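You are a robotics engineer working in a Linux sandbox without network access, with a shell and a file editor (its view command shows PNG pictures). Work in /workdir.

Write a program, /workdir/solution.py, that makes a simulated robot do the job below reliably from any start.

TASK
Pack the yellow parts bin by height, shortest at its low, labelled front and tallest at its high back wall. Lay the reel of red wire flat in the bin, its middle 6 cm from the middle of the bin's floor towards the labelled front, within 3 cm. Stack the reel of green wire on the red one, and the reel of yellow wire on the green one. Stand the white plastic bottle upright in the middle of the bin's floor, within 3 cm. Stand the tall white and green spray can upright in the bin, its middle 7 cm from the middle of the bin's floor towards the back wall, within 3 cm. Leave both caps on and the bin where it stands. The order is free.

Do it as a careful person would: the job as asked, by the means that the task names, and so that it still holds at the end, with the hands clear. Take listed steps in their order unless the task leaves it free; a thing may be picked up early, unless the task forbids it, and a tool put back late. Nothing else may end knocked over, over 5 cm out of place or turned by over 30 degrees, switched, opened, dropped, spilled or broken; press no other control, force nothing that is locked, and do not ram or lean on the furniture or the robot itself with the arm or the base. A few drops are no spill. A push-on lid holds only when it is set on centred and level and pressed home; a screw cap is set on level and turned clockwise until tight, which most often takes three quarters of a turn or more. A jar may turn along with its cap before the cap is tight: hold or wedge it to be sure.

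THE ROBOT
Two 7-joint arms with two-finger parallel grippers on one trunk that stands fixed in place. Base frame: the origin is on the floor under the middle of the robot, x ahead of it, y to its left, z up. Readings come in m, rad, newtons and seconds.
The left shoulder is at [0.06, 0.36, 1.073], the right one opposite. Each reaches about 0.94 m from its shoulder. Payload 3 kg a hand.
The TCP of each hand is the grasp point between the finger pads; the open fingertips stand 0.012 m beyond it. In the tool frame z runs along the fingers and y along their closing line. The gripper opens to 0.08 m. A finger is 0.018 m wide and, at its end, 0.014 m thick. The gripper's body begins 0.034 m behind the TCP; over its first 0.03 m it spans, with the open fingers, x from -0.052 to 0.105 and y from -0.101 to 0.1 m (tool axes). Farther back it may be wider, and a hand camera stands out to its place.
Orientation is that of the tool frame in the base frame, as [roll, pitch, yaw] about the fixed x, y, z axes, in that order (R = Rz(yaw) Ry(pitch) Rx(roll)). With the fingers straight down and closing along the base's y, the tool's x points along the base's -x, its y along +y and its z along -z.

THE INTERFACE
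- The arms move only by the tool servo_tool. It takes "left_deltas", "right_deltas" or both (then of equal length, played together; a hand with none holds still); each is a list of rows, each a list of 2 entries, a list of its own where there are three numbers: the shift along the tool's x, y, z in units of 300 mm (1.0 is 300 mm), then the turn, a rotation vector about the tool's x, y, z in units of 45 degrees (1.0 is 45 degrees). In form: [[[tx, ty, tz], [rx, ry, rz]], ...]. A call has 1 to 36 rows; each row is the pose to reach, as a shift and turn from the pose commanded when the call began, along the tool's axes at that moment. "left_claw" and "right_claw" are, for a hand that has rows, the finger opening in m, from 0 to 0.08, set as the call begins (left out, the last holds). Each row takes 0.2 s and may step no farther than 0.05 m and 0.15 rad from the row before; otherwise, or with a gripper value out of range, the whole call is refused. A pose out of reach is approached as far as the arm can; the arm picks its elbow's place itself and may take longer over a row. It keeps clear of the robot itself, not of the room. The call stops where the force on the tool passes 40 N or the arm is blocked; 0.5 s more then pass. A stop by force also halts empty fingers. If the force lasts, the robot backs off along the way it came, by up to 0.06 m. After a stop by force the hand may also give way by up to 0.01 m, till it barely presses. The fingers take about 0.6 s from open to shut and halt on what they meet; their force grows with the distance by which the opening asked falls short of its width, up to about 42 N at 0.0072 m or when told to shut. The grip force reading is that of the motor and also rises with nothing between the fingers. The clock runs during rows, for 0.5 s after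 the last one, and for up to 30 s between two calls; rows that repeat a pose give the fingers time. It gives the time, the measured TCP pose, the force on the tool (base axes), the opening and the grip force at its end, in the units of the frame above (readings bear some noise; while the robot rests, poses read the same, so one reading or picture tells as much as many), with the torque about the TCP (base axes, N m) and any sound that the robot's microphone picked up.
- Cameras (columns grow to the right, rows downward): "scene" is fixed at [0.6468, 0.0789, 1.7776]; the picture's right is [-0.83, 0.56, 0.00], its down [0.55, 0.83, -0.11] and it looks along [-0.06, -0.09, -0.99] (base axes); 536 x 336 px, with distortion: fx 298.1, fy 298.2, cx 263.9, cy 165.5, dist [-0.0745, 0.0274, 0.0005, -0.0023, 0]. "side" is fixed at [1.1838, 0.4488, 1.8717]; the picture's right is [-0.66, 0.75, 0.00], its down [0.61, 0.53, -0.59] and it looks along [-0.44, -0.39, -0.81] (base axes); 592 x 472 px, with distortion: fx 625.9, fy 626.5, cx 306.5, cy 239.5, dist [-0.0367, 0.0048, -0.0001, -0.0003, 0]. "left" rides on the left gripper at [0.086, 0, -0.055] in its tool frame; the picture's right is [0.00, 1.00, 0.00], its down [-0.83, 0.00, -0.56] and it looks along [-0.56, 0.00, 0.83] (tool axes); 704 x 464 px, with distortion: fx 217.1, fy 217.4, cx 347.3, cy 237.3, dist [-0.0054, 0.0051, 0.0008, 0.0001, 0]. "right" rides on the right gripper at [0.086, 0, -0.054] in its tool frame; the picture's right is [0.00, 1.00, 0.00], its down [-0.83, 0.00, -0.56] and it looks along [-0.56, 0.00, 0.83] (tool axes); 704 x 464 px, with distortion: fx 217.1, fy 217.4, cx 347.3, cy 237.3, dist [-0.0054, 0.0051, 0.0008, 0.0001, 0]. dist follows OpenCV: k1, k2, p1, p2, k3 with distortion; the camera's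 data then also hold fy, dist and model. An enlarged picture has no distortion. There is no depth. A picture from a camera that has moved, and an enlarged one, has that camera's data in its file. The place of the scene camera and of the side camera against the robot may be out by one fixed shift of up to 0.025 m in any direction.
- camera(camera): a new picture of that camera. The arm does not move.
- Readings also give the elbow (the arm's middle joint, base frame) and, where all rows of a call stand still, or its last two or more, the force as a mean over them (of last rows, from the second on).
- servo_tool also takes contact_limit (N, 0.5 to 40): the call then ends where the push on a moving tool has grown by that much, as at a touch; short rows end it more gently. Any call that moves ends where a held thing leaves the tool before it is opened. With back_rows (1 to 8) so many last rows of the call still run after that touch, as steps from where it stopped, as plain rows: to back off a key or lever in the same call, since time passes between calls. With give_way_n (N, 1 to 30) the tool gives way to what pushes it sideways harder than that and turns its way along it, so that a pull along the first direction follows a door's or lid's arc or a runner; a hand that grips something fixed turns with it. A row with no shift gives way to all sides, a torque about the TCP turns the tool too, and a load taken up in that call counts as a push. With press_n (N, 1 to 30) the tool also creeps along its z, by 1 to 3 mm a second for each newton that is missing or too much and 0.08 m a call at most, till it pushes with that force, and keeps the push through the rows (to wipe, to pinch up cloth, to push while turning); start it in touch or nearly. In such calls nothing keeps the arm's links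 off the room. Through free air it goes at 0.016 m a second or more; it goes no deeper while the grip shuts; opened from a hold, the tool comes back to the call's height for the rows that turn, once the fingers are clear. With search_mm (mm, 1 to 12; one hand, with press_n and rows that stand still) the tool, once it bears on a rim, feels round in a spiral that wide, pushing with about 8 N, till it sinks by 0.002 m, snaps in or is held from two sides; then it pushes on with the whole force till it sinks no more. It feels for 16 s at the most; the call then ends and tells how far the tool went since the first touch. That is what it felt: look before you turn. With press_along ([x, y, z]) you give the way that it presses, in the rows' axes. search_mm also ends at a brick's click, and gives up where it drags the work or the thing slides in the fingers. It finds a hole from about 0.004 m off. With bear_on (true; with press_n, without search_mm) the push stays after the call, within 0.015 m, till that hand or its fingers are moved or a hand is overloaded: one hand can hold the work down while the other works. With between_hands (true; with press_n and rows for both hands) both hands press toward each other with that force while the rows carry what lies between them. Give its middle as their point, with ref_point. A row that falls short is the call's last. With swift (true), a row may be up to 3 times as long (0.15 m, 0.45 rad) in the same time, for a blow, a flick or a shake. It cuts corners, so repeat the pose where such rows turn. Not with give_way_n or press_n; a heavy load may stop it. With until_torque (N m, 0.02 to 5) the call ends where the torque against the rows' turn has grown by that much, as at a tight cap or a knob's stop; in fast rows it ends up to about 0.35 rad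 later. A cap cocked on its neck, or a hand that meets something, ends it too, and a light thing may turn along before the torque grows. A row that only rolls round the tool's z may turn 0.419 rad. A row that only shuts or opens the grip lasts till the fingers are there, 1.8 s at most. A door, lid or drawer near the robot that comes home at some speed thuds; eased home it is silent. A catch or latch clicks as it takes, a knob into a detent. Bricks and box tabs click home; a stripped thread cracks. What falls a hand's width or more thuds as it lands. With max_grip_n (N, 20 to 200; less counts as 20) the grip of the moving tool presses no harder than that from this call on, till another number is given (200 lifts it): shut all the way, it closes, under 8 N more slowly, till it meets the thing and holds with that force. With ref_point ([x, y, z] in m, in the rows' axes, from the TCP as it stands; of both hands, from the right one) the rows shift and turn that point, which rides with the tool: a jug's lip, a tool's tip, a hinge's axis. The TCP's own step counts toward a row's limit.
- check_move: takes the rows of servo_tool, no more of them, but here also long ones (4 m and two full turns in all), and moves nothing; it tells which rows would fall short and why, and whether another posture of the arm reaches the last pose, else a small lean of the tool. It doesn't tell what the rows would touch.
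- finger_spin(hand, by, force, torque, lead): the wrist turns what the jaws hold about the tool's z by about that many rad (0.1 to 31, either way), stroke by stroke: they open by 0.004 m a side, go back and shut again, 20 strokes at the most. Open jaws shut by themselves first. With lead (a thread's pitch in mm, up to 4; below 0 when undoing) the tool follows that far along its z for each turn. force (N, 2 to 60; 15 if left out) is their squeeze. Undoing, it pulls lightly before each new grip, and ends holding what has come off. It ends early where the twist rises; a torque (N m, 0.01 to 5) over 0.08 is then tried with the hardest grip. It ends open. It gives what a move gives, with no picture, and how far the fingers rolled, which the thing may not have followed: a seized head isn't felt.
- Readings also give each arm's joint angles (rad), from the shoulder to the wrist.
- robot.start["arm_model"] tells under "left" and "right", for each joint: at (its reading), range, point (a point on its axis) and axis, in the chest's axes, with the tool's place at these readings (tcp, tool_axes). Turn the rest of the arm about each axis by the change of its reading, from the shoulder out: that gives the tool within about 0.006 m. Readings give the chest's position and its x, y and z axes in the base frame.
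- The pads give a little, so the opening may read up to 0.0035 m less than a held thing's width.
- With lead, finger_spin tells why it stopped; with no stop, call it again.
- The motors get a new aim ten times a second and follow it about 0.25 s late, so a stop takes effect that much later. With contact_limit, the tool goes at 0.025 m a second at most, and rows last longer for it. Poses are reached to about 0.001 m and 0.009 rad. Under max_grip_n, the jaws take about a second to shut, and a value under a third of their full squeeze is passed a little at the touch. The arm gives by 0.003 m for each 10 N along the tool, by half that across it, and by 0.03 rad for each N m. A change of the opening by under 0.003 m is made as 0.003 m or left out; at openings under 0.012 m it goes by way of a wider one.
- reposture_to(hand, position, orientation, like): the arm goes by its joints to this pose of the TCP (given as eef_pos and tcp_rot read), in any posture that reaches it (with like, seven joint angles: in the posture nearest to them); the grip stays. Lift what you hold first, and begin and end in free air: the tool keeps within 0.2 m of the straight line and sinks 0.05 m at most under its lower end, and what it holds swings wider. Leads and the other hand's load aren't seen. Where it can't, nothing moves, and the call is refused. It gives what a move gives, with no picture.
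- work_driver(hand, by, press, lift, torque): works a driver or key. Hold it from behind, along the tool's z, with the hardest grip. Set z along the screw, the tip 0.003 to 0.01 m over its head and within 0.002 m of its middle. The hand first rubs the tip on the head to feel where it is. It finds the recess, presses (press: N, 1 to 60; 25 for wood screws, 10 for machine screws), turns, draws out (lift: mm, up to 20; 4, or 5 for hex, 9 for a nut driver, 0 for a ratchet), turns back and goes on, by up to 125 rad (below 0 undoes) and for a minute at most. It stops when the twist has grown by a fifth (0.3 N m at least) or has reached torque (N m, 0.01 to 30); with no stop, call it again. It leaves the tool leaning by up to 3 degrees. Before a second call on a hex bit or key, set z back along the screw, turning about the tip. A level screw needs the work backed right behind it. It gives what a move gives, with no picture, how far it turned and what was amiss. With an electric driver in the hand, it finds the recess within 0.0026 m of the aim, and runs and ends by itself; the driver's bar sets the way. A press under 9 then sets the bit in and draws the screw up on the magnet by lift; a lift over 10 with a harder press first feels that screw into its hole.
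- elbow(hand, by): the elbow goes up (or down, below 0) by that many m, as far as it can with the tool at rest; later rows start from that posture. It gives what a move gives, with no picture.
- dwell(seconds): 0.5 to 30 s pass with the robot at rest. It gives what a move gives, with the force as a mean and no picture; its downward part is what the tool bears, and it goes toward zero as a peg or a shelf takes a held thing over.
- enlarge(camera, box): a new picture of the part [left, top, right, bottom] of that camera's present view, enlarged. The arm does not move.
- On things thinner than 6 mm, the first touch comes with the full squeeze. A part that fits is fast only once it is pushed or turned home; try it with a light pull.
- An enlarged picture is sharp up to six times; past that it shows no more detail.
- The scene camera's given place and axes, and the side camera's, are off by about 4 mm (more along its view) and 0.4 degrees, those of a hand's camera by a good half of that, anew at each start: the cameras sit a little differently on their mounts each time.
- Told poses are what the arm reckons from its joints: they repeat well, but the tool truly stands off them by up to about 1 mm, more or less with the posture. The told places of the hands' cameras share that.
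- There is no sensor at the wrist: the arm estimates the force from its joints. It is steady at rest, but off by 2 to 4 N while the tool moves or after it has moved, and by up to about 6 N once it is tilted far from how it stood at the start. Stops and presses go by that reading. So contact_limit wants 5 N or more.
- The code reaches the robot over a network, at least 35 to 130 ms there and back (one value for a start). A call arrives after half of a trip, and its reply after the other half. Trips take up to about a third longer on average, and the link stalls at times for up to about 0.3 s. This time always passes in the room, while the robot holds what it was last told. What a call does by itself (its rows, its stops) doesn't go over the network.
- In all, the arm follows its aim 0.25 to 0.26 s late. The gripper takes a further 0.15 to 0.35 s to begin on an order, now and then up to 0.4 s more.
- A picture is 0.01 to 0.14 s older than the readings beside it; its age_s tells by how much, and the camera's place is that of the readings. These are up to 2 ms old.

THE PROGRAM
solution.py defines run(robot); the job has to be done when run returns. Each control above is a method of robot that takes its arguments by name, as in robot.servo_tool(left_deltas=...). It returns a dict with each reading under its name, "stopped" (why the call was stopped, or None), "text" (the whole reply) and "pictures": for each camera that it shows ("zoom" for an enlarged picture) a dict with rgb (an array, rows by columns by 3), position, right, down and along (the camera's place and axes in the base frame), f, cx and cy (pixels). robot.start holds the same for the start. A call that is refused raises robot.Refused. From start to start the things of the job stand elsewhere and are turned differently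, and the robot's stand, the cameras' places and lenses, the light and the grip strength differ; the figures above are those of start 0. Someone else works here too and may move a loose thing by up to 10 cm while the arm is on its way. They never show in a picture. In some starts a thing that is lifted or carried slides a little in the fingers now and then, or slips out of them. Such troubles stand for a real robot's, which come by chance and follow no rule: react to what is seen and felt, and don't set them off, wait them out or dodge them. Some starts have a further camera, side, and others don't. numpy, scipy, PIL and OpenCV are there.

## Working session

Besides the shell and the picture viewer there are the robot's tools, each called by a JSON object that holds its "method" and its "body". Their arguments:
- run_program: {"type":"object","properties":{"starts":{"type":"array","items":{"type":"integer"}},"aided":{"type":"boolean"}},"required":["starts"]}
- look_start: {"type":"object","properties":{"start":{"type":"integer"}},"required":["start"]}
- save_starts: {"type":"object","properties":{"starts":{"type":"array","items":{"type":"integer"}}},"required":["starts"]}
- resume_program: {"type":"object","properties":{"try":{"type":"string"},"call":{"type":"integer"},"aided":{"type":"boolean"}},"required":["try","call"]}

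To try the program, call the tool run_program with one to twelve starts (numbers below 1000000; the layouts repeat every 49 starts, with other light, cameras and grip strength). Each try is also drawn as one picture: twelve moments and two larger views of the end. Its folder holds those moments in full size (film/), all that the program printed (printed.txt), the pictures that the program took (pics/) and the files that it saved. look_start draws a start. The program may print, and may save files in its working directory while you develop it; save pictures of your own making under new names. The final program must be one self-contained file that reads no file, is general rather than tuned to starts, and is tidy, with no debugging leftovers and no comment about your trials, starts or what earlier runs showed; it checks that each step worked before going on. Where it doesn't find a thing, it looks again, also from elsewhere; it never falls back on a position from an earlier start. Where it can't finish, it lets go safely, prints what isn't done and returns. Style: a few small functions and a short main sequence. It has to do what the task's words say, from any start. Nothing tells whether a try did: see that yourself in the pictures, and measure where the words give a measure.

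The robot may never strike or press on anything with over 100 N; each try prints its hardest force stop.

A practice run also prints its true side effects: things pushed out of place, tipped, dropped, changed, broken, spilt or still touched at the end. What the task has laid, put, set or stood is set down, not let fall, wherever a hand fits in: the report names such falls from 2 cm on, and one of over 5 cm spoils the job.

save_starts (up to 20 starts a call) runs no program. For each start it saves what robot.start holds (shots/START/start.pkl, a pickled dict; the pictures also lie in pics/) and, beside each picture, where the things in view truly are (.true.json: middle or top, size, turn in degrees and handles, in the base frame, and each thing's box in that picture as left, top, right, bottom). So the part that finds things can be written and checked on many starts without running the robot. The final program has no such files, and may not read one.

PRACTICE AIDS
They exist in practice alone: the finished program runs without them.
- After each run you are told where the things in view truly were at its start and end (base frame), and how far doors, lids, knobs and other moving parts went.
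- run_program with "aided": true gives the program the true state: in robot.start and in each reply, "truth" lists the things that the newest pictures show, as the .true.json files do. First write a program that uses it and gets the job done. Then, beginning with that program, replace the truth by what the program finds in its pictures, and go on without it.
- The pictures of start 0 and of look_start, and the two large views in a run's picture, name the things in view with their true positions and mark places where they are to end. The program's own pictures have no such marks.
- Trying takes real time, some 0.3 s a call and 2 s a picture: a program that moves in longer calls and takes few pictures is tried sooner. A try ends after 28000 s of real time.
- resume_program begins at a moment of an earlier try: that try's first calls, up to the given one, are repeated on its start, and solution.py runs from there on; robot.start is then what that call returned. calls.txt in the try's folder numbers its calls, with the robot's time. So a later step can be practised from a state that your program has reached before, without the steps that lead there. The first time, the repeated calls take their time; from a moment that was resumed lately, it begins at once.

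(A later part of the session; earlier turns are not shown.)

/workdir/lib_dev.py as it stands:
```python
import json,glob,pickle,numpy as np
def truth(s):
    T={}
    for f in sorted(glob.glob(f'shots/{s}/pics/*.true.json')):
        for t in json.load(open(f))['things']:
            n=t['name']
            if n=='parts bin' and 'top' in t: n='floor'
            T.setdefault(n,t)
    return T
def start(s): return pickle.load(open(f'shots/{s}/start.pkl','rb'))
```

{"method": "run_program", "body": {"starts": [29], "aided": true}}

```text
start 29: the program ran to its end; ended at 86 s after 60 calls; force stops 0; side effects: none; picture: runs/005_start29/film.png
truly, at the start (base frame, m): red wire reel middle [0.614, -0.185, 0.772], turned -93.0 degrees; parts bin top [0.66, 0.1, 0.764], turned -90.0 degrees; green wire reel middle [0.608, -0.071, 0.772], turned 111.0 degrees; yellow wire reel middle [0.632, 0.402, 0.772], turned 135.0 degrees; alcohol bottle middle [0.73, -0.1, 0.818], turned -90.0 degrees; activator can middle [0.729, -0.267, 0.837], turned -121.0 degrees; can cap middle [0.729, -0.267, 0.92], turned -121.0 degrees; lid middle [0.73, -0.1, 0.87], turned -90.0 degrees; parts bin middle [0.66, 0.1, 0.822], turned -90.0 degrees; radio aerial middle [0.823, 0.223, 0.859], turned to 0.6 degrees (shut -45.0, open 3.0); fresh paper towel middle [0.85, -0.27, 0.76], its own corners [[0.802, -0.205, 0.76], [0.789, -0.324, 0.76], [0.898, -0.336, 0.76], [0.911, -0.216, 0.76]], 100% lying open; motor lead middle [0.847, 0.285, 0.863], turned to -0.0 degrees (shut 0.0, open 60.0); printed bumper middle [0.861, -0.116, 0.778], turned -10.0 degrees; battery socket middle [0.871, 0.257, 0.869], turned to 0.0 degrees (shut -25.0, open 0.0); rear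 wheel middle [0.832, 0.268, 0.796], turned to 0.0 degrees (shut 0.0, open 360.0); video loom middle [0.887, 0.299, 0.898], turned to -0.0 degrees (shut -25.0, open 25.0)
truly, at the end (base frame, m): red wire reel middle [0.609, 0.114, 0.776], turned 177.0 degrees; parts bin top [0.66, 0.1, 0.764], turned -90.0 degrees; green wire reel middle [0.608, -0.071, 0.772], turned 111.0 degrees; yellow wire reel middle [0.632, 0.402, 0.772], turned 135.0 degrees; alcohol bottle middle [0.667, 0.101, 0.822], turned -90.0 degrees; activator can middle [0.733, 0.099, 0.841], turned -121.0 degrees; can cap middle [0.733, 0.099, 0.924], turned -121.0 degrees; lid middle [0.667, 0.101, 0.874], turned -90.0 degrees; radio aerial middle [0.823, 0.223, 0.859], turned to 0.6 degrees (shut -45.0, open 3.0); parts bin middle [0.66, 0.1, 0.822], turned -90.0 degrees; battery socket middle [0.871, 0.257, 0.869], turned to 0.0 degrees (shut -25.0, open 0.0); motor lead middle [0.847, 0.285, 0.863], turned to -0.0 degrees (shut 0.0, open 60.0); video lead middle [0.899, 0.311, 0.935], turned to 0.0 degrees (shut -50.0, open 50.0); video loom middle [0.887, 0.299, 0.898], turned to -0.0 degrees (shut -25.0, open 25.0); driver trigger middle [0.896, 0.085, 0.784], slid to -0.0 (shut 0.0, open 0.006); cordless screwdriver middle [0.892, 0.091, 0.784], turned 70.0 degrees
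truly, parts that move: radio aerial turns from -45 (shut) to 3 (open) degrees: 0.6 at the start, 0.6 to 0.6 on the way, 0.6 at the end; motor lead turns from 0 (shut) to 60 (open) degrees: -0 at the start, -0 to -0 on the way, -0 at the end; battery socket turns from -25 (shut) to 0 (open) degrees: 0 at the start, 0 to 0 on the way, 0 at the end; rear wheel turns from 0 (shut) to 360 (open) degrees: 0 at the start, 0 to 0 on the way, 0 at the end; video loom turns from -25 (shut) to 25 (open) degrees: -0 at the start, -0 to -0 on the way, -0 at the end; driver trigger slides from 0 (shut) to 6 (open) mm: -0 at the start, -0 to -0 on the way, -0 at the end; direction switch slides from 0 (shut) to 8 (open) mm: 0 at the start, 0 to 0 on the way, 0 at the end; tweezers arm turns from 0 (shut) to 8 (open) degrees: -0 at the start, -0 to -0 on the way, -0 at the end
 F [-1.8, 0.1, -2.5] [('alcohol bottle', [0.729, -0.1, 1.018], 0, -90.0), ('lid', [0.729, -0.1, 1.07], 0, -90.0)] None
over [0.6682, 0.1005, 1.071] gap 0.0304 gf 20.8 F [-0.9, -0.9, -0.9] [('alcohol bottle', [0.668, 0.1, 1.018], 0, -90.0), ('lid', [0.668, 0.1, 1.07], 0, -90.0)] None
STOP stopped in row 11 (right hand): the force on the tool changed by as much as was asked; the commanded pose now lies on the row's line, as far along as the tool got
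down [0.668, 0.1008, 0.8755] gap 0.0304 gf 20.9 F [-0.4, -0.1, -0.8] [('alcohol bottle', [0.667, 0.101, 0.822], 1, -90.0), ('lid', [0.668, 0.101, 0.874], 1, -90.0)] stopped in row 11 (right hand): the force on the tool changed by as much as was asked; the commanded pose now lies on the row's line, as far along as the tool got
open [0.668, 0.1008, 0.8755] gap 0.0403 gf 0.1 F [-0.3, -0.2, -0.8] [('alcohol bottle', [0.667, 0.101, 0.822], 0, -90.0), ('lid', [0.667, 0.101, 0.874], 0, -90.0)] None
up [0.6672, 0.0992, 1.0494] gap 0.0403 gf 0.1 F [-0.1, 0.2, -1.4] [('alcohol bottle', [0.667, 0.101, 0.822], 0, -90.0), ('lid', [0.667, 0.101, 0.874], 0, -90.0)] None
above [0.7288, -0.2664, 0.9789] gap 0.0801 gf 0.1 F [0.4, 1.4, 0.3] [('activator can', [0.729, -0.267, 0.837], 0, -121.0), ('can cap', [0.729, -0.267, 0.92], 0, -121.0)] None
shut [0.7288, -0.2668, 0.9277] gap 0.052 gf 21.1 F [0.2, 0.5, -0.5] [('activator can', [0.729, -0.267, 0.838], 0, -121.0), ('can cap', [0.729, -0.267, 0.92], 0, -121.0)] None
lift [0.7293, -0.2674, 0.9575] gap 0.052 gf 21.1 F [0.5, 0.5, -2.5] [('activator can', [0.729, -0.268, 0.867], 0, -120.0), ('can cap', [0.729, -0.267, 0.95], 0, -120.0)] None
high [0.7294, -0.266, 1.1283] gap 0.052 gf 21.3 F [0.1, 2.2, -3.0] [('activator can', [0.729, -0.267, 1.038], 0, -121.0), ('can cap', [0.729, -0.266, 1.12], 0, -121.0)] None
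over [0.7332, 0.0997, 1.1283] gap 0.052 gf 20.9 F [-0.3, 0.3, -3.2] [('activator can', [0.733, 0.1, 1.038], 0, -121.0), ('can cap', [0.733, 0.1, 1.12], 0, -121.0)] None
down [0.7324, 0.0999, 0.9317] gap 0.052 gf 21.4 F [-0.2, -0.1, 2.7] [('activator can', [0.733, 0.099, 0.842], 0, -121.0), ('can cap', [0.732, 0.1, 0.924], 0, -121.0)] None
open [0.7323, 0.0999, 0.9317] gap 0.0619 gf 0.1 F [0.2, 0.7, -0.9] [('activator can', [0.733, 0.099, 0.841], 0, -121.0), ('can cap', [0.733, 0.099, 0.924], 0, -121.0)] None
up [0.7318, 0.1006, 1.0457] gap 0.0619 gf 0.1 F [0.0, 0.8, -0.8] [('activator can', [0.733, 0.099, 0.841], 0, -121.0), ('can cap', [0.733, 0.099, 0.924], 0, -121.0)] None
```

```bash
cd /workdir; head -16 runs/005_start29/printed.txt | cut -c1-900
```

```text
dict_keys([])
{'stopped': None, 'text': 'right hand would fall short: row 2, 3 (row 2: the arm is stretched; short by 0.212 m and 0.0 rad; another posture of the arm reaches the last pose)', 'right hand would fall short': 'row 2, 3 (row 2: the arm is stretched; short by 0.212 m and 0.0 rad; another posture of the arm reaches the last pose)', 'pictures': {}}
above [0.6141, -0.1846, 0.8392] gap 0.0801 gf 0.1 F [-0.7, 0.3, -0.3] [('red wire reel', [0.614, -0.185, 0.772], 0, -93.0)] None
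shut [0.6133, -0.1851, 0.7878] gap 0.053 gf 21.2 F [-1.3, 0.3, -0.3] [('red wire reel', [0.613, -0.185, 0.772], 0, -93.0)] None
lift [0.6143, -0.1853, 0.8197] gap 0.053 gf 20.9 F [-1.0, 1.2, -2.3] [('red wire reel', [0.614, -0.185, 0.804], 1, -93.0)] None
high [0.6134, -0.1844, 0.9883] gap 0.053 gf 20.5 F [0.6, -1.1, -2.1] [('red wire reel', [0.613, -0.184, 0.972], 0, -94.0)] None
over [0.6095, 0.1156, 0.9877] gap 0.053 gf 20.9 F [-0.7, 0.5, -2.7] [('red wire reel', [0.61, 0.115, 0.972], 0, 176.0)] None
down [0.6089, 0.1145, 0.8021] gap 0.053 gf 21.1 F [-1.7, 1.5, 0.0] [('red wire reel', [0.609, 0.114, 0.786], 0, 176.0)] None
open [0.6089, 0.1145, 0.8023] gap 0.0629 gf 0.1 F [-0.7, 0.6, 0.1] [('red wire reel', [0.609, 0.114, 0.776], 0, 177.0)] None
up [0.6091, 0.1155, 1.0499] gap 0.0629 gf 0.1 F [-1.1, 1.7, -1.3] [('red wire reel', [0.609, 0.114, 0.776], 0, 177.0)] None
above [0.7296, -0.0997, 0.9207] gap 0.0801 gf 0.1 F [-0.4, -0.6, -0.5] [('alcohol bottle', [0.73, -0.1, 0.818], 0, -90.0), ('lid', [0.73, -0.1, 0.87], 0, -90.0)] None
shut [0.7302, -0.1004, 0.871] gap 0.0304 gf 20.7 F [0.2, 0.1, 0.7] [('alcohol bottle', [0.73, -0.1, 0.818], 0, -90.0), ('lid', [0.73, -0.1, 0.87], 0, -90.0)] None
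lift [0.7302, -0.1, 0.9009] gap 0.0304 gf 20.6 F [-0.6, 0.2, -3.3] [('alcohol bottle', [0.73, -0.1, 0.848], 1, -90.0), ('lid', [0.73, -0.1, 0.9], 1, -90.0)] None
high [0.7294, -0.0995, 1.0709] gap 0.0304 gf 20.5 F [-1.8, 0.1, -2.5] [('alcohol bottle', [0.729, -0.1, 1.018], 0, -90.0), ('lid', [0.729, -0.1, 1.07], 0, -90.0)] None
over [0.6682, 0.1005, 1.071] gap 0.0304 gf 20.8 F [-0.9, -0.9, -0.9] [('alcohol bottle', [0.668, 0.1, 1.018], 0, -90.0), ('lid', [0.668, 0.1, 1.07], 0, -90.0)] None
STOP stopped in row 11 (right hand): the force on the tool changed by as much as was asked; the commanded pose now lies on the row's line, as far along as the tool got
```

View /workdir/runs/005_start29/film.png

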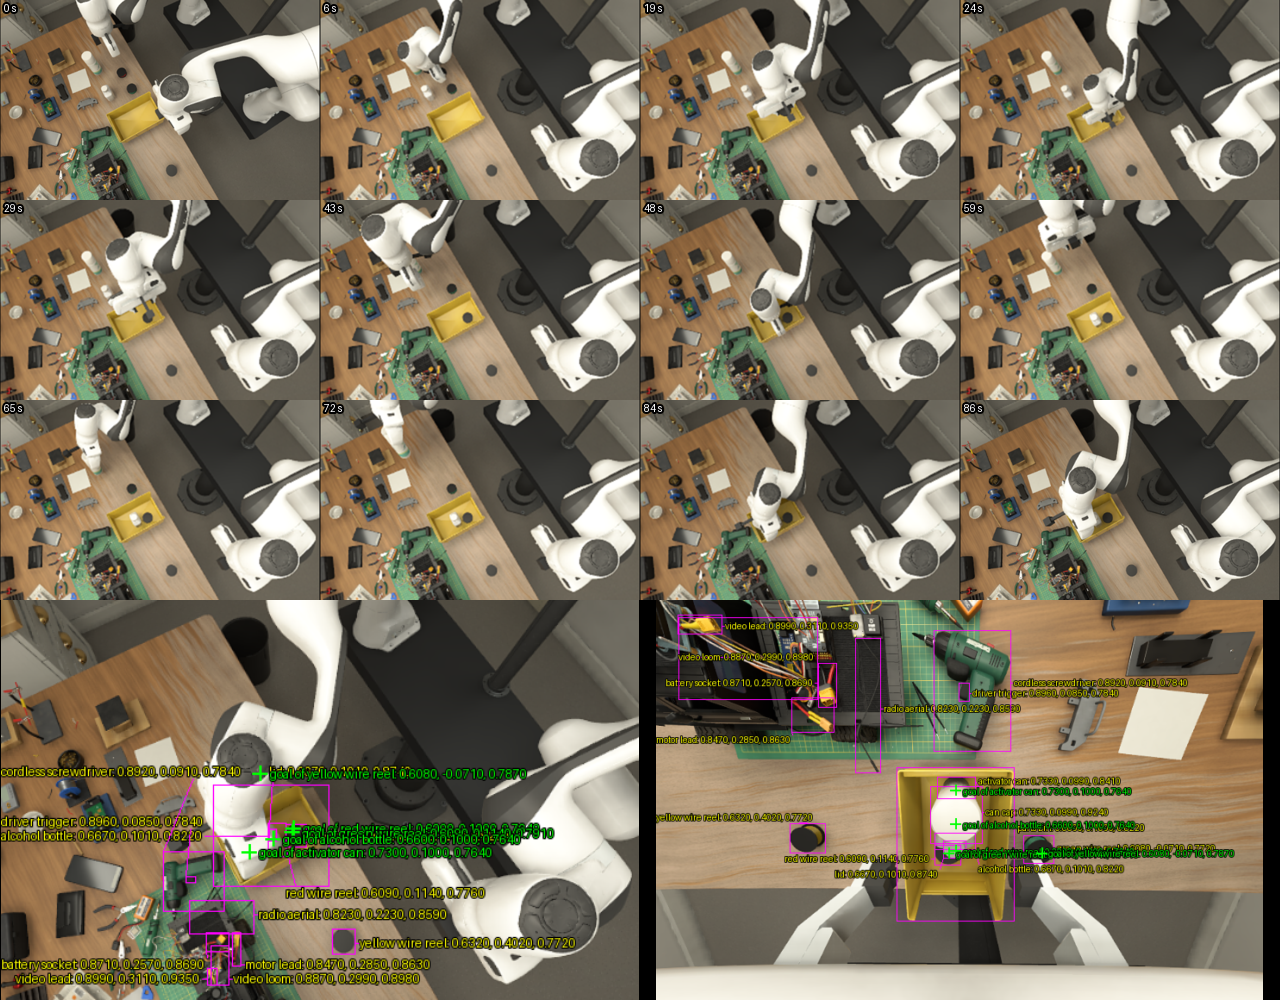

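```bash
cd /workdir; mkdir -p src; cat > src/a_geom.py <<'E'
import numpy as np
import cv2
from scipy.spatial import ConvexHull
from scipy.spatial.transform import Rotation

BENCH = 0.76
FLOOR = BENCH + 0.004
UP = np.array([0.0, 0.0, 1.0])
HANDS = ("right", "left")
HEIGHT = {"reel": 0.024, "bottle": 0.119, "can": 0.185}
WIDTH = {"reel": 0.054, "bottle": 0.031, "can": 0.053}
GRIP_Z = {"reel": 0.029, "bottle": 0.111, "can": 0.168}
REEL_PITCH = np.radians(21)


def kind(name):
    return name.split()[-1]


def wrap(angle, period=2 * np.pi):
    return (angle + period / 2) % period - period / 2


def turn(yaw, pitch=0.0):
    yaw, pitch = np.broadcast_arrays(yaw, pitch)
    return Rotation.from_euler("ZY", np.stack([yaw, pitch], -1)).as_matrix()


def tool_axes(yaw, pitch):
    return turn(yaw, np.pi + pitch)


def box(x0, x1, y0, y1, z0, z1):
    return np.array([(x, y, z) for x in (x0, x1) for y in (y0, y1) for z in (z0, z1)])


def drum(radius, z0, z1, sides=32):
    angles = np.arange(sides) * 2 * np.pi / sides
    return np.array([(radius * np.cos(a), radius * np.sin(a), z) for a in angles for z in (z0, z1)])


def skin(corners, spacing=0.006):
    """Points spread over the surface of a convex body."""
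    points = [corners]
    for a, b, c in corners[ConvexHull(corners).simplices]:
        n = int(np.linalg.norm([a - b, b - c, c - a], axis=1).max() / spacing * 1.5) + 2
        i, j = np.mgrid[0:1:n * 1j, 0:1:n * 1j].reshape(2, -1, 1)
        points.append((a + i * (b - a) + j * (c - a))[(i + j <= 1.001)[:, 0]])
    points = np.concatenate(points)
    return points[np.unique(np.round(points / spacing), axis=0, return_index=True)[1]]


HAND = np.concatenate([skin(part) for part in (
    np.vstack([box(-.017, .017, -.097, .097, -.034, -.04), box(-.021, .021, -.103, .103, -.046, -.11),
               drum(.032, -.092, -.107, 12)]),
    np.vstack([drum(.044, -.109, -.17, 16), box(-.033, .033, -.088, .088, -.113, -.14)]),
    box(-.052, -.028, -.017, .017, -.045, -.083),
    np.array([(x, y, z) for x, z in ((.097, -.049), (.112, -.071), (.091, -.086), (.076, -.064)) for y in (-.02, .02)]),
    np.array([(x, y, z) for x, z in ((.028, -.089), (.033, -.101), (.08, -.067), (.085, -.079)) for y in (-.008, .008)]))])
FINGER = skin(np.vstack([box(-.009, .009, 0, .014, .012, -.006), box(-.011, .011, .012, .026, -.024, -.034)]), 0.004)

BIN_WALLS = [(0, .0725, .1175, .0025, .125), (0, -.0725, .1175, .0025, .125), (.113, 0, .0045, .075, .125),
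             (-.1145, 0, .003, .075, .065), (-.116, .068, .002, .007, .125), (-.116, -.068, .002, .007, .125)]


def blocks(name, pose):
    """A thing as upright prisms: (x, y, yaw, half length, half width, corner radius, top)."""
    x, y, z, yaw, tilt = pose
    if name == "bin":
        return [(*(pose[:2] + turn(yaw)[:2, :2] @ (u, v)), yaw, a, b, 0, BENCH + top) for u, v, a, b, top in BIN_WALLS]
    h, r = HEIGHT[kind(name)] / 2, WIDTH[kind(name)] / 2
    if abs(tilt) > 0.3:
        return [(x, y, yaw, h, max(r, 0.034 * (name == "bottle")), 0, z + 0.034)]
    body = [(x, y, yaw, .021, .034, .008, z + h - 0.02)] * (name == "bottle")
    return body + [(x, y, yaw, r, r, r, z + h)]


def distance(points, prisms):
    """How far points stand off the nearest prism."""
    best = np.full(points.shape[:-1], 1.0, np.float32)
    for x, y, yaw, a, b, r, top in prisms:
        dx, dy = points[..., 0] - x, points[..., 1] - y
        u = np.maximum(np.abs(dx * np.cos(yaw) + dy * np.sin(yaw)) - a + r, 0)
        v = np.maximum(np.abs(dy * np.cos(yaw) - dx * np.sin(yaw)) - b + r, 0)
        side = np.maximum(np.hypot(u, v) - r, 0)
        best = np.minimum(best, np.hypot(side, np.maximum(points[..., 2] - top, 0)))
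    return best
E
cat > src/b_arm.py <<'E'


class Arm:
    """One arm: its kinematics and its moves. A tool pose is (x, y, z, yaw, pitch)."""

    def __init__(self, robot, hand, readings):
        self.robot, self.hand, self.readings = robot, hand, readings
        model = robot.start["arm_model"][hand]
        chest, origin = np.array(robot.start["chest axes"]).T, np.array(robot.start["chest position"])
        self.rest, self.limits = np.array(model["at"]), np.array(model["range"])
        self.points, self.axes = model["point"] @ chest.T + origin, model["axis"] @ chest.T
        self.tcp, self.tool = chest @ model["tcp"] + origin, chest @ np.transpose(model["tool_axes"])
        self.shoulder, self.side = self.points[0], np.sign(self.points[0, 1])

    def read(self, what):
        return np.array(self.readings[f"{self.hand}_{what}"])

    def frame(self):
        return self.read("eef_pos"), Rotation.from_euler("xyz", self.read("tcp_rot")).as_matrix()

    def pose(self):
        place, axes = self.frame()
        yaw = np.arctan2(-axes[0, 1], axes[1, 1])
        return np.array([*place, yaw, np.arctan2(axes[2, 0], -axes[2, 2])])

    def forward(self, joints):
        spin, shift, axes, points = np.tile(np.eye(3), (len(joints), 1, 1)), 0, [], []
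        for axis, point, angle in zip(self.axes, self.points, (joints - self.rest).T):
            axes.append(spin @ axis)
            points.append(spin @ point + shift)
            spin = spin @ Rotation.from_rotvec(angle[:, None] * axis).as_matrix()
            shift = points[-1] - spin @ point
        return spin @ self.tcp + shift, spin @ self.tool, np.stack(axes, 1), np.stack(points, 1)

    def bearing(self, places):
        return np.arctan2(places[..., 1] - self.shoulder[1], places[..., 0] - self.shoulder[0])

    def roll(self, poses):
        """Roughly the last joint's angle at these poses."""
        yaw0 = np.arctan2(-self.tool[0, 1], self.tool[1, 1])
        twist = poses[..., 3] - yaw0 - self.bearing(poses) + self.bearing(self.tcp)
        middle = self.limits[6].mean()
        return middle + wrap(self.rest[6] + np.sign(self.axes[6, 2]) * twist - middle)

    def solve(self, poses):
        """For tool poses: whether they are reached, the joint angles and the joints' places."""
        low, high = self.limits[:, 0] + 0.08, self.limits[:, 1] - 0.08
        low[3] = 0.7
        joints = np.tile(self.rest, (len(poses), 1))
        joints[:, 0] += np.sign(self.axes[0, 2]) * (self.bearing(poses) - self.bearing(self.tcp))
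        joints[:, 6] = self.roll(poses).clip(low[6], high[6])
        wanted = tool_axes(poses[:, 3], poses[:, 4])
        for _ in range(25):
            place, tool, axes, points = self.forward(joints)
            twist = Rotation.from_matrix(wanted @ tool.transpose(0, 2, 1)).as_rotvec()
            error = np.hstack([poses[:, :3] - place, 0.3 * twist])
            jac = np.concatenate([np.cross(axes, place[:, None] - points), 0.3 * axes], 2)
            for _ in range(2):
                step = (jac @ np.linalg.solve(jac.transpose(0, 2, 1) @ jac + 4e-4 * np.eye(6), error[..., None]))[..., 0]
                jac = jac * ~((joints <= low) & (step < 0) | (joints >= high) & (step > 0))[..., None]
            joints = (joints + step / np.maximum(1, np.abs(step).max(1, keepdims=True) / 0.4)).clip(low, high)
        return (np.linalg.norm(error, axis=1) < 0.001) & (np.abs(joints[:, 2]) < 0.7), joints, points

    def path(self, start, roll, goal, step):
        """Poses from start to goal, turning the way that the last joint allows. Also that joint's end angle."""
        goal = np.array(goal, float)
        spin = wrap(goal[3] - start[3])
        if abs(spin) > 0.3:
            end = self.solve(goal[None])[1][0, 6]
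            expected = np.sign(self.axes[6, 2]) * (end - roll) + self.bearing(goal) - self.bearing(start)
            spin, roll = expected + wrap(spin - expected), end
        goal[3] = start[3] + spin
        n = int(max(np.linalg.norm(goal[:3] - start[:3]) / step, np.hypot(*(goal - start)[3:]) / 0.12)) + 1
        poses = np.linspace(start, goal, n + 1)
        wrists = poses[:, :3] - 0.207 * tool_axes(poses[:, 3], poses[:, 4])[:, :, 2] - self.shoulder
        reach = np.linalg.norm(wrists, axis=1)
        excess = np.maximum(reach - np.maximum(0.77, np.linspace(reach[0], reach[-1], n + 1)), 0)
        poses[:, :2] -= wrists[:, :2] * (excess / reach)[:, None]
        return poses[1:], roll

    def rows(self, poses):
        place, axes = self.frame()
        shifts = (poses[:, :3] - place) @ axes / 0.3
        turns = Rotation.from_matrix(axes.T @ tool_axes(poses[:, 3], poses[:, 4])).as_rotvec() / (np.pi / 4)
        return np.stack([shifts, turns], 1).tolist()

    def servo(self, rows, claw=None, **options):
        options[f"{self.hand}_deltas"] = rows
        if claw is not None:
            options[f"{self.hand}_claw"] = float(np.clip(claw, 0, 0.08))
        self.readings.update(self.robot.servo_tool(**options))
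        return not self.readings["stopped"]

    def move(self, goal, step=0.035, **options):
        """Go straight to a pose; False if something stopped the arm."""
        poses = self.path(self.pose(), self.read("joint angles")[6], goal, step)[0]
        for part in np.array_split(poses, len(poses) // 22 + 1):
            if not self.servo(self.rows(part), **options):
                return False
        return True

    def fingers(self, gap):
        self.servo([[[0, 0, 0], [0, 0, 0]]] * 4, claw=gap)
        return self.read("finger_gap")
E
cat > src/aided_main.py <<'E'

import pickle
TRAVEL = {"reel": BENCH + 0.26, "bottle": BENCH + 0.28, "can": BENCH + 0.33}
TRUE = {"red reel": "red wire reel", "green reel": "green wire reel", "yellow reel": "yellow wire reel",
        "bottle": "alcohol bottle", "can": "activator can", "bin": "parts bin"}

def at_height(pose, z):
    return np.array([pose[0], pose[1], z, pose[3], pose[4]])

def clearance(arm, poses, gap, prisms, top):
    poses = np.array(poses)
    reached, joints, points = arm.solve(poses)
    high = poses.copy(); high[:, 2] = top
    reached &= arm.solve(high)[0]
    finger = FINGER + (0, gap / 2, 0)
    hand = np.vstack([HAND, finger, finger * (1, -1, 1)])
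    room = np.full(len(poses), -1.0)
    for i in np.flatnonzero(reached):
        near = [p for p in prisms if np.hypot(*(poses[i, :2] - p[:2])) < 0.3 + p[3]]
        body = hand @ tool_axes(*poses[i, 3:]).T + poses[i, :3]
        wrist = np.vstack([np.linspace(points[i, 6], points[i, 5], 4)[1:], np.linspace(points[i, 5], points[i, 3], 8)])
        room[i] = min(distance(body, near).min(), distance(wrist, prisms).min() - 0.065, body[:, 2].min() - BENCH + 0.02)
    strain = np.maximum(1.1 - joints[:, 3], 0) + np.maximum(np.abs(joints[:, 6] - arm.limits[6].mean()) - 2.5, 0)
    return room, strain

class Job:
    def __init__(s, robot):
        s.robot = robot; s.readings = dict(robot.start); s.world = {}; s.log = []
        s.arms = [Arm(robot, h, s.readings) for h in HANDS]
        s.absorb(robot.start)
    def absorb(s, r):
        for n, t in TRUE.items():
            for x in r['truth']:
                if x['name'] == t and 'centre' in x:
                    c = x['centre']; k = kind(n)
                    z = BENCH if n == 'bin' else c[2] + {'reel': 0, 'bottle': 0.0015, 'can': 0.015}[k]
                    s.world[n] = np.array([c[0], c[1], z, np.radians(x['yaw'] + 90), np.radians(x['tilt'])])
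    def look(s, cam, tag, name=None):
        r = s.robot.camera(camera=cam); s.absorb(r)
        p = dict(r['pictures'][cam]); p['rgb'] = cv2.imencode('.png', p['rgb'])[1]
        s.log.append(dict(tag=tag, name=name, cam=cam, pic=p, truth=[t for t in r['truth'] if t['name'] in list(TRUE.values()) + ['lid', 'can cap']],
                          world={k: v.copy() for k, v in s.world.items()}, readings={k: v for k, v in s.readings.items() if k.startswith(HANDS) or k == 't'}))
    def prisms(s, but):
        return [b for n, p in s.world.items() if n != but for b in blocks(n, p)]
    def in_bin(s, u, v):
        b = s.world['bin']; return b[:2] + turn(b[3])[:2, :2] @ (u, v)
    def plan(s, name):
        k = kind(name); me = s.world[name]; b = s.world['bin']; best = (-9, None)
        yaws = np.radians(np.arange(0, 360, 10)); prisms = s.prisms(name); gap = WIDTH[k]
        for arm in s.arms:
            if arm.side * me[1] < -0.35: continue
            for pitch in np.radians({'red reel': [21], 'green reel': [21, 15], 'yellow reel': [0, 10, 20], 'bottle': [-10, 0, 12, 24, 34], 'can': [-20, 0, 15, 30, 42]}[name]):
                picks = [[*me[:2], me[2] - HEIGHT[k] / 2 + GRIP_Z[k], y, pitch] for y in yaws]
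                if name == 'red reel':
                    puts = [[*s.in_bin(-0.051, side * 0.014), BENCH + 0.047, b[3] - side * np.pi / 2, pitch] for side in (1, -1)]
                elif k == 'reel':
                    under = s.world['red reel' if name == 'green reel' else 'green reel']
                    puts = [[*under[:2], under[2] + 0.012 + GRIP_Z[k], b[3] + y, pitch] for y in yaws]
                else:
                    puts = [[*s.in_bin(0.009 if k == 'bottle' else 0.073, 0), FLOOR + GRIP_Z[k], b[3] + y, pitch] for y in yaws]
                picks, puts = np.array(picks), np.array(puts)
                r2, s2 = clearance(arm, puts, gap + 0.008, [p for p in prisms if p[6] > BENCH + 0.06 or k != 'reel'] if name != 'yellow reel' else prisms, TRAVEL[k])
                if r2.max() <= 0: continue
                r1, s1 = clearance(arm, picks, gap + 0.02, prisms, TRAVEL[k])
                spin = wrap(puts[None, :, 3] - picks[:, None, 3])
                merit = (np.minimum(r1, 0.025) - 0.02 * s1)[:, None] + (np.minimum(r2, 0.02) - 0.02 * s2)[None] - 0.001 * abs(spin) - 0.004 * abs(pitch)
                merit[(r1 < 0.005)] = -9; merit[:, r2 < 0.001] = -9
                if k == 'bottle':
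                    skew = abs(wrap(me[3] + spin - b[3], np.pi)); merit -= 0.02 * skew; merit[skew > 0.3] = -9
                i, j = np.unravel_index(merit.argmax(), merit.shape)
                if merit[i, j] > best[0]: best = (merit[i, j], (arm, picks[i], puts[j], r1[i], r2[j]))
        return best[1]
    def park(s, arm):
        goal = [0.42, arm.side * 0.45, 1.12, 0, 0]
        if np.linalg.norm(arm.pose()[:3] - goal[:3]) > 0.01: arm.move(goal, claw=0.08)
    def say(s, tag, arm, name):
        p = arm.pose(); w = s.world[name]
        print(f"  {tag:6s} t={s.readings['t']:.0f} rel", np.round(1000 * ((w[:3] - p[:3]) @ turn(p[3]))).astype(int), 'tilt', round(np.degrees(w[4])), 'z', round(p[2] - BENCH, 4), 'gap', arm.read('finger_gap'), s.readings['stopped'] and s.readings['stopped'][:90] or '', s.readings.get('sound', ''))
    def transfer(s, name):
        k = kind(name)
        for attempt in range(4):
            if s.world[name][4] > 0.2: print('TOPPLED', name, s.world[name]); return False
            plan = s.plan(name)
            if not plan: print('NOPLAN', name, s.world); return False
            arm, pick, put, r1, r2 = plan
            print(name, arm.hand, np.round(pick, 3), np.round(put, 3), round(r1, 4), round(r2, 4))
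            for other in s.arms:
                if other is not arm: s.park(other)
            before = {n: p.copy() for n, p in s.world.items()}
            def moved(tag):
                m = [n for n in before if np.linalg.norm(before[n][:2] - s.world[n][:2]) > 0.004]
                if m: print('MOVED', tag, [(n, np.round(s.world[n] - before[n], 3)) for n in m])
                return m
            arm.move(at_height(arm.pose(), max(arm.pose()[2], TRAVEL[k])))
            arm.move(at_height(pick, TRAVEL[k]), claw=WIDTH[k] + 0.02); s.look(arm.hand, 'hover', name)
            if moved('hover'): continue
            arm.move(at_height(pick, pick[2] + 0.055)); s.look(arm.hand, 'near', name)
            if moved('near'): continue
            arm.move(pick, 0.015); s.look(arm.hand, 'at', name)
            if moved('at'): continue
            arm.fingers(0); s.say('shut', arm, name)
            ok = arm.move(at_height(pick, TRAVEL[k]), 0.03); s.look(arm.hand, 'lifted', name); s.say('lifted', arm, name)
            if ok:
                ok = arm.move(at_height(put, TRAVEL[k]), 0.03); s.look(arm.hand, 'over', name); s.say('over', arm, name)
            if ok:
                ok = arm.move(at_height(put, put[2] + 0.025), 0.02)
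            if not ok or arm.read('finger_gap') < 0.02:
                print('SLIP', s.readings['text'][-400:]); s.robot.dwell(seconds=2); s.look('scene', 'lost', name); s.look(arm.hand, 'lost', name); s.say('lost', arm, name); continue
            arm.move(at_height(put, put[2] - 0.006), 0.003, contact_limit=6); s.look(arm.hand, 'down', name); s.say('down', arm, name)
            arm.fingers(arm.read('finger_gap') + 0.009)
            arm.move(at_height(put, TRAVEL[k]), 0.03); s.look(arm.hand, 'done', name); s.say('done', arm, name)
            return True

def run(robot):
    s = Job(robot)
    try:
        for arm in s.arms: arm.move([0.58, arm.side * 0.36, 1.18, 0, 0.1])
        for arm in s.arms: s.look(arm.hand, 'survey')
        for arm, y in zip(s.arms, (-0.1, 0.16)): arm.move([0.58, y, 1.18, 0, 0.1])
        for arm in s.arms: s.look(arm.hand, 'survey')
        for name in list(TRUE)[:5]:
            if not s.transfer(name): break
        for arm in s.arms: s.park(arm)
        s.look('scene', 'end')
    finally:
        pickle.dump(s.log, open('log.pkl', 'wb'))
E
cat src/a_geom.py src/b_arm.py src/aided_main.py > solution.py
cat > t_plan.py <<'E'
import time,sys
from lib_dev import *
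import solution as S
class R: pass
for s in range(39):
    r=R(); r.start=start(s); r.start['truth']=list(truth(s).values())
    j=S.Job(r); o=f'{s:2d}'; t=time.time()
    for n in list(S.TRUE)[:5]:
        p=j.plan(n); k=S.kind(n)
        if p: 
            arm,pick,put,r1,r2=p; o+=f' | {arm.hand[0]} p{np.degrees(pick[4]):3.0f} {r1*1000:3.0f} {r2*1000:3.0f}'
            j.world[n][:2]=put[:2]
        else:
            o+=' | NONE          '
            j.world[n][:2]=j.in_bin(*{'reel':(-.051,.014),'bottle':(.009,0),'can':(.073,0)}[k])
        j.world[n][2]=S.FLOOR+{'red reel':.012,'green reel':.036,'yellow reel':.06,'bottle':.06,'can':.0925}[n]; j.world[n][3]=j.world['bin'][3]
    print(o,round(time.time()-t,1),flush=True)
print(len(S.HAND))
E
python3 t_plan.py
```

```text
 0 | l p 21  30   4 | r p 15  22   6 | l p  0  37  16 | l p  0  32  24 | r p 30 173  33 2.4
 1 | NONE           | r p 15  14   6 | l p  0  25  16 | r p-10  21  21 | r p 42 173  41 2.2
 2 | r p 21  14   4 | NONE           | l p  0  37  16 | r p  0  26  24 | r p-20 173  41 2.4
 3 | NONE           | l p 15  29   9 | l p  0  37  16 | r p-10  40  21 | l p 15 163  33 2.7
 4 | r p 21  28   4 | r p 15  35   9 | l p 10  36  16 | r p  0 102  24 | r p 15  38  41 2.3
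 5 | r p 21  12   4 | r p 15  29   9 | l p 10  36  15 | r p  0  31  24 | r p 15 174  41 2.9
 6 | r p 21  35   4 | NONE           | l p  0  37  16 | r p-10  29  21 | r p-20 173  37 2.1
 7 | NONE           | l p 15  24   9 | l p  0  17  16 | r p-10  39  21 | r p 30 173  39 2.4
 8 | NONE           | l p 15  35   9 | l p  0  37  16 | r p 24  65  17 | r p 42 173  34 1.8
 9 | l p 21  11   4 | l p 15  24   9 | l p  0  37  16 | r p  0  41  24 | r p  0 175  35 3.1
10 | r p 21  15   2 | r p 15  24   9 | l p  0  37  14 | r p-10  40  21 | r p 30 148  41 2.6
11 | l p 21  35   4 | l p 15  24   9 | l p  0  37  16 | r p-10  38  21 | r p 30 173  39 2.6
12 | r p 21  35   4 | l p 15   8   9 | l p 10  36  15 | r p-10  25  21 | r p-20 173  41 2.5
13 | NONE           | r p 15  26   4 | l p  0  29  16 | r p  0  29  24 | r p  0 160  35 2.9
14 | r p 21  24   4 | r p 15  12   9 | l p 10  36  15 | r p 12  12  21 | r p-20 139  41 2.9
15 | r p 21  35   4 | r p 15  28   9 | l p 10  36  15 | r p-10  71  21 | r p-20  86  41 2.4
16 | l p 21  31   4 | l p 15  35   9 | l p  0  37  16 | r p-10  56  21 | r p 30 173  39 2.4
17 | r p 21  35   4 | l p 15  14   9 | l p  0  37  16 | r p  0  32  24 | r p  0 175  35 3.0
18 | r p 21  11   4 | r p 15  20   9 | l p  0  20  15 | r p-10  39  21 | r p 30 169  41 2.0
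19 | r p 21  33   4 | r p 15  17   9 | l p 10  36  15 | r p  0  27  24 | r p-20 126  41 3.1
20 | l p 21  24   4 | l p 15  35   9 | l p  0  37  16 | l p  0  32  24 | r p 30 173  39 2.4
21 | r p 21  35   4 | r p 15  28   9 | l p 10  28  15 | r p-10  43  21 | r p-20 173  41 3.0
22 | NONE           | l p 21  16   6 | l p  0  37  16 | r p 12  32  20 | r p 42 173  41 2.5
23 | NONE           | r p 15  14   6 | l p  0  37  16 | l p-10  21  22 | r p 42  41  41 2.8
24 | r p 21  28   4 | NONE           | l p  0  31  16 | r p  0  36  24 | r p 15 174  35 2.8
25 | NONE           | r p 15  29   7 | l p  0  37  16 | r p-10 118  21 | r p 42  31  41 1.9
26 | r p 21  35   4 | r p 21  20   6 | l p 10  36  15 | r p-10  25  21 | r p-20 173  41 2.7
27 | r p 21  27   4 | r p 15  35   9 | l p 10  36  15 | r p-10  43  21 | r p-20 173  41 2.4
28 | l p 21  21   4 | l p 21  13   6 | l p  0  28  16 | r p  0  31  24 | r p 15 174  39 2.7
29 | r p 21  26   4 | l p 21  21   5 | l p 10  36  15 | r p  0  34  24 | r p 15 174  41 3.1
30 | r p 21  28   4 | r p 15  27   9 | l p 10  36  15 | r p  0  27  24 | r p 15 132  37 3.5
31 | r p 21  35   4 | r p 15  35   9 | l p  0  25  16 | r p-10  32  21 | r p-20 173  41 2.3
32 | r p 21  28   4 | r p 15  19   9 | l p  0  18  16 | r p  0  34  24 | r p 15 174  41 2.7
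33 | l p 21  35   4 | l p 15  24   9 | l p  0  37  16 | r p-10  86  21 | r p 15 174  33 2.0
34 | r p 21  21   4 | r p 21  11   6 | l p 10  25  15 | r p-10  64  21 | r p-20 173  41 2.4
35 | r p 21  22   4 | r p 15  35   9 | l p 10  36  15 | r p  0  46  24 | r p 15 174  37 2.4
36 | r p 21  35   4 | r p 15  23   9 | l p  0  30  15 | r p  0  32  24 | r p  0 175  37 3.0
37 | NONE           | l p 15  28   9 | l p  0  37  16 | r p 12  42  20 | r p 30 172  33 2.2
38 | NONE           | l p 21  21   6 | l p  0  37  16 | r p 12  23  21 | r p 42 173  34 2.1
3537
```

```bash
cd /workdir; cat > t2.py <<'E'
from lib_dev import *
import solution as S
from solution import *
np.set_printoptions(precision=3,suppress=True,linewidth=200)
class R: pass
for s in (1,3,7,8,13,22,37):
    r=R(); r.start=start(s); r.start['truth']=list(truth(s).values())
    j=S.Job(r); b=j.world['bin']; arm=j.arms[0]
    poses=np.array([[*j.in_bin(-0.051, side * 0.014), BENCH + 0.047, b[3] - side * np.pi / 2, REEL_PITCH] for side in (1, -1)])
    ok,q,P=arm.solve(poses); hi=poses.copy(); hi[:,2]=BENCH+.26; ok2,q2,_=arm.solve(hi)
    for i in range(2):
        wrist = np.vstack([np.linspace(P[i, 6], P[i, 5], 4)[1:], np.linspace(P[i, 5], P[i, 3], 8)])
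        print(s,ok[i],ok2[i],q[i],q2[i],distance(wrist,j.prisms('red reel')).min(),distance(HAND@tool_axes(*poses[i,3:]).T+poses[i,:3],j.prisms('red reel')).min(),P[i,6]-poses[i,:3])
E
python3 t2.py
```

```text
1 True True [0.425 0.985 0.152 1.306 0.304 0.7   1.851] [0.456 0.685 0.087 1.263 0.306 1.03  1.952] 0.053527455242854814 0.00544327517754191 [ 0.    -0.036  0.093]
1 False False [ 0.651  1.263 -0.072  0.7   -0.231  1.397 -0.885] [ 0.752  0.986 -0.299  0.7   -0.062  1.646 -1.013] 0.07774185565486433 0.00544327517754191 [-0.002  0.034  0.094]
3 True True [0.501 1.027 0.074 1.144 0.295 1.147 0.991] [0.516 0.793 0.031 1.01  0.309 1.503 1.086] 0.07418064405406831 0.0054432751775419005 [ 0.03  -0.02   0.093]
3 True True [ 0.684  0.903 -0.059  1.425 -0.451  0.744 -1.574] [ 0.627  0.603  0.045  1.377 -0.425  1.082 -1.699] 0.06013049555309823 0.005443275177541875 [-0.03   0.02   0.093]
7 True True [0.524 0.934 0.142 1.409 0.327 0.619 1.918] [ 0.625  0.62  -0.015  1.373  0.375  0.965  1.997] 0.05204404530437433 0.00544327517754191 [ 0.    -0.036  0.093]
7 True False [ 0.68   1.213  0.065  0.785 -0.341  1.403 -0.758] [ 0.794  0.971 -0.182  0.7   -0.137  1.692 -0.901] 0.07885824050394934 0.00544327517754191 [-0.     0.036  0.093]
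8 True True [0.487 1.09  0.157 1.116 0.251 0.762 1.95 ] [ 0.593  0.805 -0.039  1.061  0.378  1.101  1.997] 0.051404297546744276 0.00544327517754191 [ 0.    -0.036  0.093]
8 False False [ 0.785  1.278 -0.288  0.7   -0.01   1.356 -0.9  ] [ 0.821  1.    -0.354  0.7   -0.006  1.605 -0.978] 0.08454302624724949 0.00544327517754191 [-0.021  0.019  0.096]
13 True True [ 0.639  1.039 -0.062  1.221 -0.319  0.627 -2.186] [ 0.602  0.737  0.017  1.196 -0.308  0.95  -2.277] 0.04690947225895976 0.005443275177541882 [-0.036  0.004  0.093]
13 False False [0.446 1.265 0.23  0.7   0.001 1.414 0.654] [ 0.416  0.986  0.286  0.7   -0.     1.664  0.715] 0.07992146872627105 0.0054432751775418805 [ 0.007 -0.021  0.097]
22 True True [0.419 0.986 0.16  1.307 0.294 0.698 1.855] [0.45  0.685 0.095 1.264 0.301 1.028 1.955] 0.05335819143595475 0.00544327517754191 [-0.    -0.036  0.093]
22 False False [ 0.659  1.264 -0.091  0.7   -0.213  1.395 -0.89 ] [ 0.755  0.987 -0.307  0.7   -0.055  1.646 -1.015] 0.07757235994543653 0.00544327517754191 [-0.002  0.034  0.094]
37 True True [ 0.38   1.065  0.34   1.262 -0.195  0.533 -3.568] [ 0.363  0.747  0.369  1.25  -0.107  0.851 -3.568] 0.040455483609750334 0.005443275177541912 [-0.017 -0.032  0.093]
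37 False False [ 0.73   1.254 -0.159  0.7    0.002  1.446 -0.429] [ 0.752  0.975 -0.2    0.7    0.002  1.697 -0.471] 0.07257214337798096 0.005443275177541917 [-0.015  0.006  0.098]
```

```bash
cd /workdir; python3 - <<'E'
s=open('src/aided_main.py').read()
s=s.replace("wrist = np.vstack([np.linspace(points[i, 6], points[i, 5], 4)[1:], np.linspace(points[i, 5], points[i, 3], 8)])","wrist = np.vstack([np.linspace(2.07 * points[i, 6] - 1.07 * poses[i, :3], points[i, 5], 4), np.linspace(points[i, 5], points[i, 3], 8)])")
s=s.replace("min() - 0.065","min() - 0.058")
s=s.replace("""        for arm in s.arms:
            if arm.side * me[1] < -0.35: continue""","""        for arm in s.arms:
            if arm.side * me[1] < (-0.35 if name in ('yellow reel','bottle','can') else -0.02): continue""")
open('src/aided_main.py','w').write(s)
E
cat src/a_geom.py src/b_arm.py src/aided_main.py > solution.py; python3 t_plan.py | awk '{print}' | cut -c1-100
```

```text
 0 | r p 21  35   4 | r p 15  22   6 | l p  0  37  16 | l p  0  32  24 | r p 30 173  33 2.3
 1 | r p 21  26   4 | r p 21  16   4 | l p  0  25  16 | r p-10  21  21 | r p 42 173  41 2.0
 2 | r p 21  14   4 | NONE           | l p  0  37  16 | r p  0  26  24 | r p-20 173  41 2.2
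 3 | NONE           | r p 15  22   9 | l p  0  37  16 | r p-10  42  21 | l p 15 163  33 2.4
 4 | r p 21  28   4 | r p 15  35   9 | l p 10  36  16 | r p  0 102  24 | r p 15  38  41 2.2
 5 | r p 21  12   4 | r p 15  29   9 | l p 10  36  15 | r p  0  31  24 | r p 15 174  41 2.8
 6 | r p 21  35   4 | NONE           | l p  0  37  16 | r p-10  29  21 | r p-20 173  37 2.1
 7 | r p 21  24   4 | r p 15  27   6 | l p  0  17  16 | r p-10  39  21 | r p 30 173  39 2.5
 8 | r p 21  35   4 | r p 15  32   9 | l p  0  37  16 | r p 24  65  17 | r p 42 173  34 1.8
 9 | r p 21  13   4 | r p 15  26   9 | l p  0  37  16 | r p  0  41  24 | r p  0 175  35 2.8
10 | r p 21  15   4 | r p 15  24   9 | l p  0  37  14 | r p-10  40  21 | r p 30 148  41 2.4
11 | r p 21  35   4 | r p 15  23   6 | l p  0  37  16 | r p-10  38  21 | r p 30 173  39 2.4
12 | r p 21  35   4 | r p 21   8   6 | l p 10  36  15 | r p-10  25  21 | r p-20 173  41 2.1
13 | r p 21  29   4 | r p 15  26   9 | l p  0  29  16 | r p  0  29  24 | r p  0 160  35 2.8
14 | r p 21  24   4 | r p 15  12   9 | l p 10  36  15 | r p 12  12  21 | r p-20 139  41 2.4
15 | r p 21  35   4 | r p 15  28   9 | l p 10  36  15 | r p-10  71  21 | r p-20  86  41 2.0
16 | r p 21  35   4 | r p 15  35   6 | l p  0  37  16 | r p-10  56  21 | r p 30 173  39 2.1
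17 | r p 21  31   4 | r p 21  14   6 | l p  0  37  16 | r p  0  32  24 | r p  0 175  35 2.6
18 | r p 21  11   4 | r p 15  23   9 | l p  0  20  15 | r p-10  39  21 | r p 30 169  41 1.7
19 | r p 21  33   4 | r p 15  17   9 | l p 10  36  15 | r p  0  27  24 | r p-20 126  41 2.8
20 | r p 21  30   4 | r p 15  34   6 | l p  0  37  16 | l p  0  32  24 | r p 30 173  39 2.3
21 | r p 21  35   4 | r p 15  28   9 | l p 10  28  15 | r p-10  43  21 | r p-20 173  41 2.6
22 | r p 21  35   4 | r p 21  11   4 | l p  0  37  16 | r p 12  32  20 | r p 42 173  41 2.3
23 | r p 21  35   4 | r p 15  14   9 | l p  0  37  16 | l p-10  21  22 | r p 42  41  41 2.6
24 | r p 21  32   4 | r p 15   7   9 | l p  0  31  16 | r p  0  36  24 | r p 15 174  35 2.5
25 | r p 21  22   4 | r p 15  29   9 | l p  0  37  16 | r p-10 118  21 | r p 42  31  41 1.7
26 | r p 21  35   4 | r p 21  20   6 | l p 10  36  15 | r p-10  25  21 | r p-20 173  41 2.4
27 | r p 21  27   4 | r p 15  35   9 | l p 10  36  15 | r p-10  43  21 | r p-20 173  41 2.1
28 | r p 21  29   4 | r p 21  13   4 | l p  0  37  16 | r p  0  31  24 | r p 15 174  39 2.6
29 | r p 21  26   4 | r p 15  14   9 | l p 10  36  15 | r p  0  34  24 | r p 15 174  41 2.8
30 | r p 21  28   4 | r p 15  27   9 | l p 10  36  15 | r p  0  27  24 | r p 15 132  37 3.4
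31 | r p 21  35   4 | r p 15  35   9 | l p  0  25  16 | r p-10  32  21 | r p-20 173  41 2.2
32 | r p 21  28   4 | r p 15  21   9 | l p  0  18  16 | r p  0  34  24 | r p 15 174  41 2.5
33 | r p 21  25   4 | r p 15  24   6 | l p  0  37  16 | r p-10  86  21 | r p 15 174  33 1.9
34 | r p 21  21   4 | r p 21  11   6 | l p 10  25  15 | r p-10  64  21 | r p-20 173  41 2.4
35 | r p 21  22   4 | r p 15  35   9 | l p 10  36  15 | r p  0  46  24 | r p 15 174  37 2.3
36 | r p 21  35   4 | r p 15  23   9 | l p  0  30  15 | r p  0  32  24 | r p  0 175  37 2.8
37 | r p 21  28   4 | r p 15  28   6 | l p  0  37  16 | r p 12  42  20 | r p 30 172  33 2.0
38 | r p 21  29   4 | r p 15  17   9 | l p  0  37  16 | r p 12  23  21 | r p 42 173  34 1.9
3537
```

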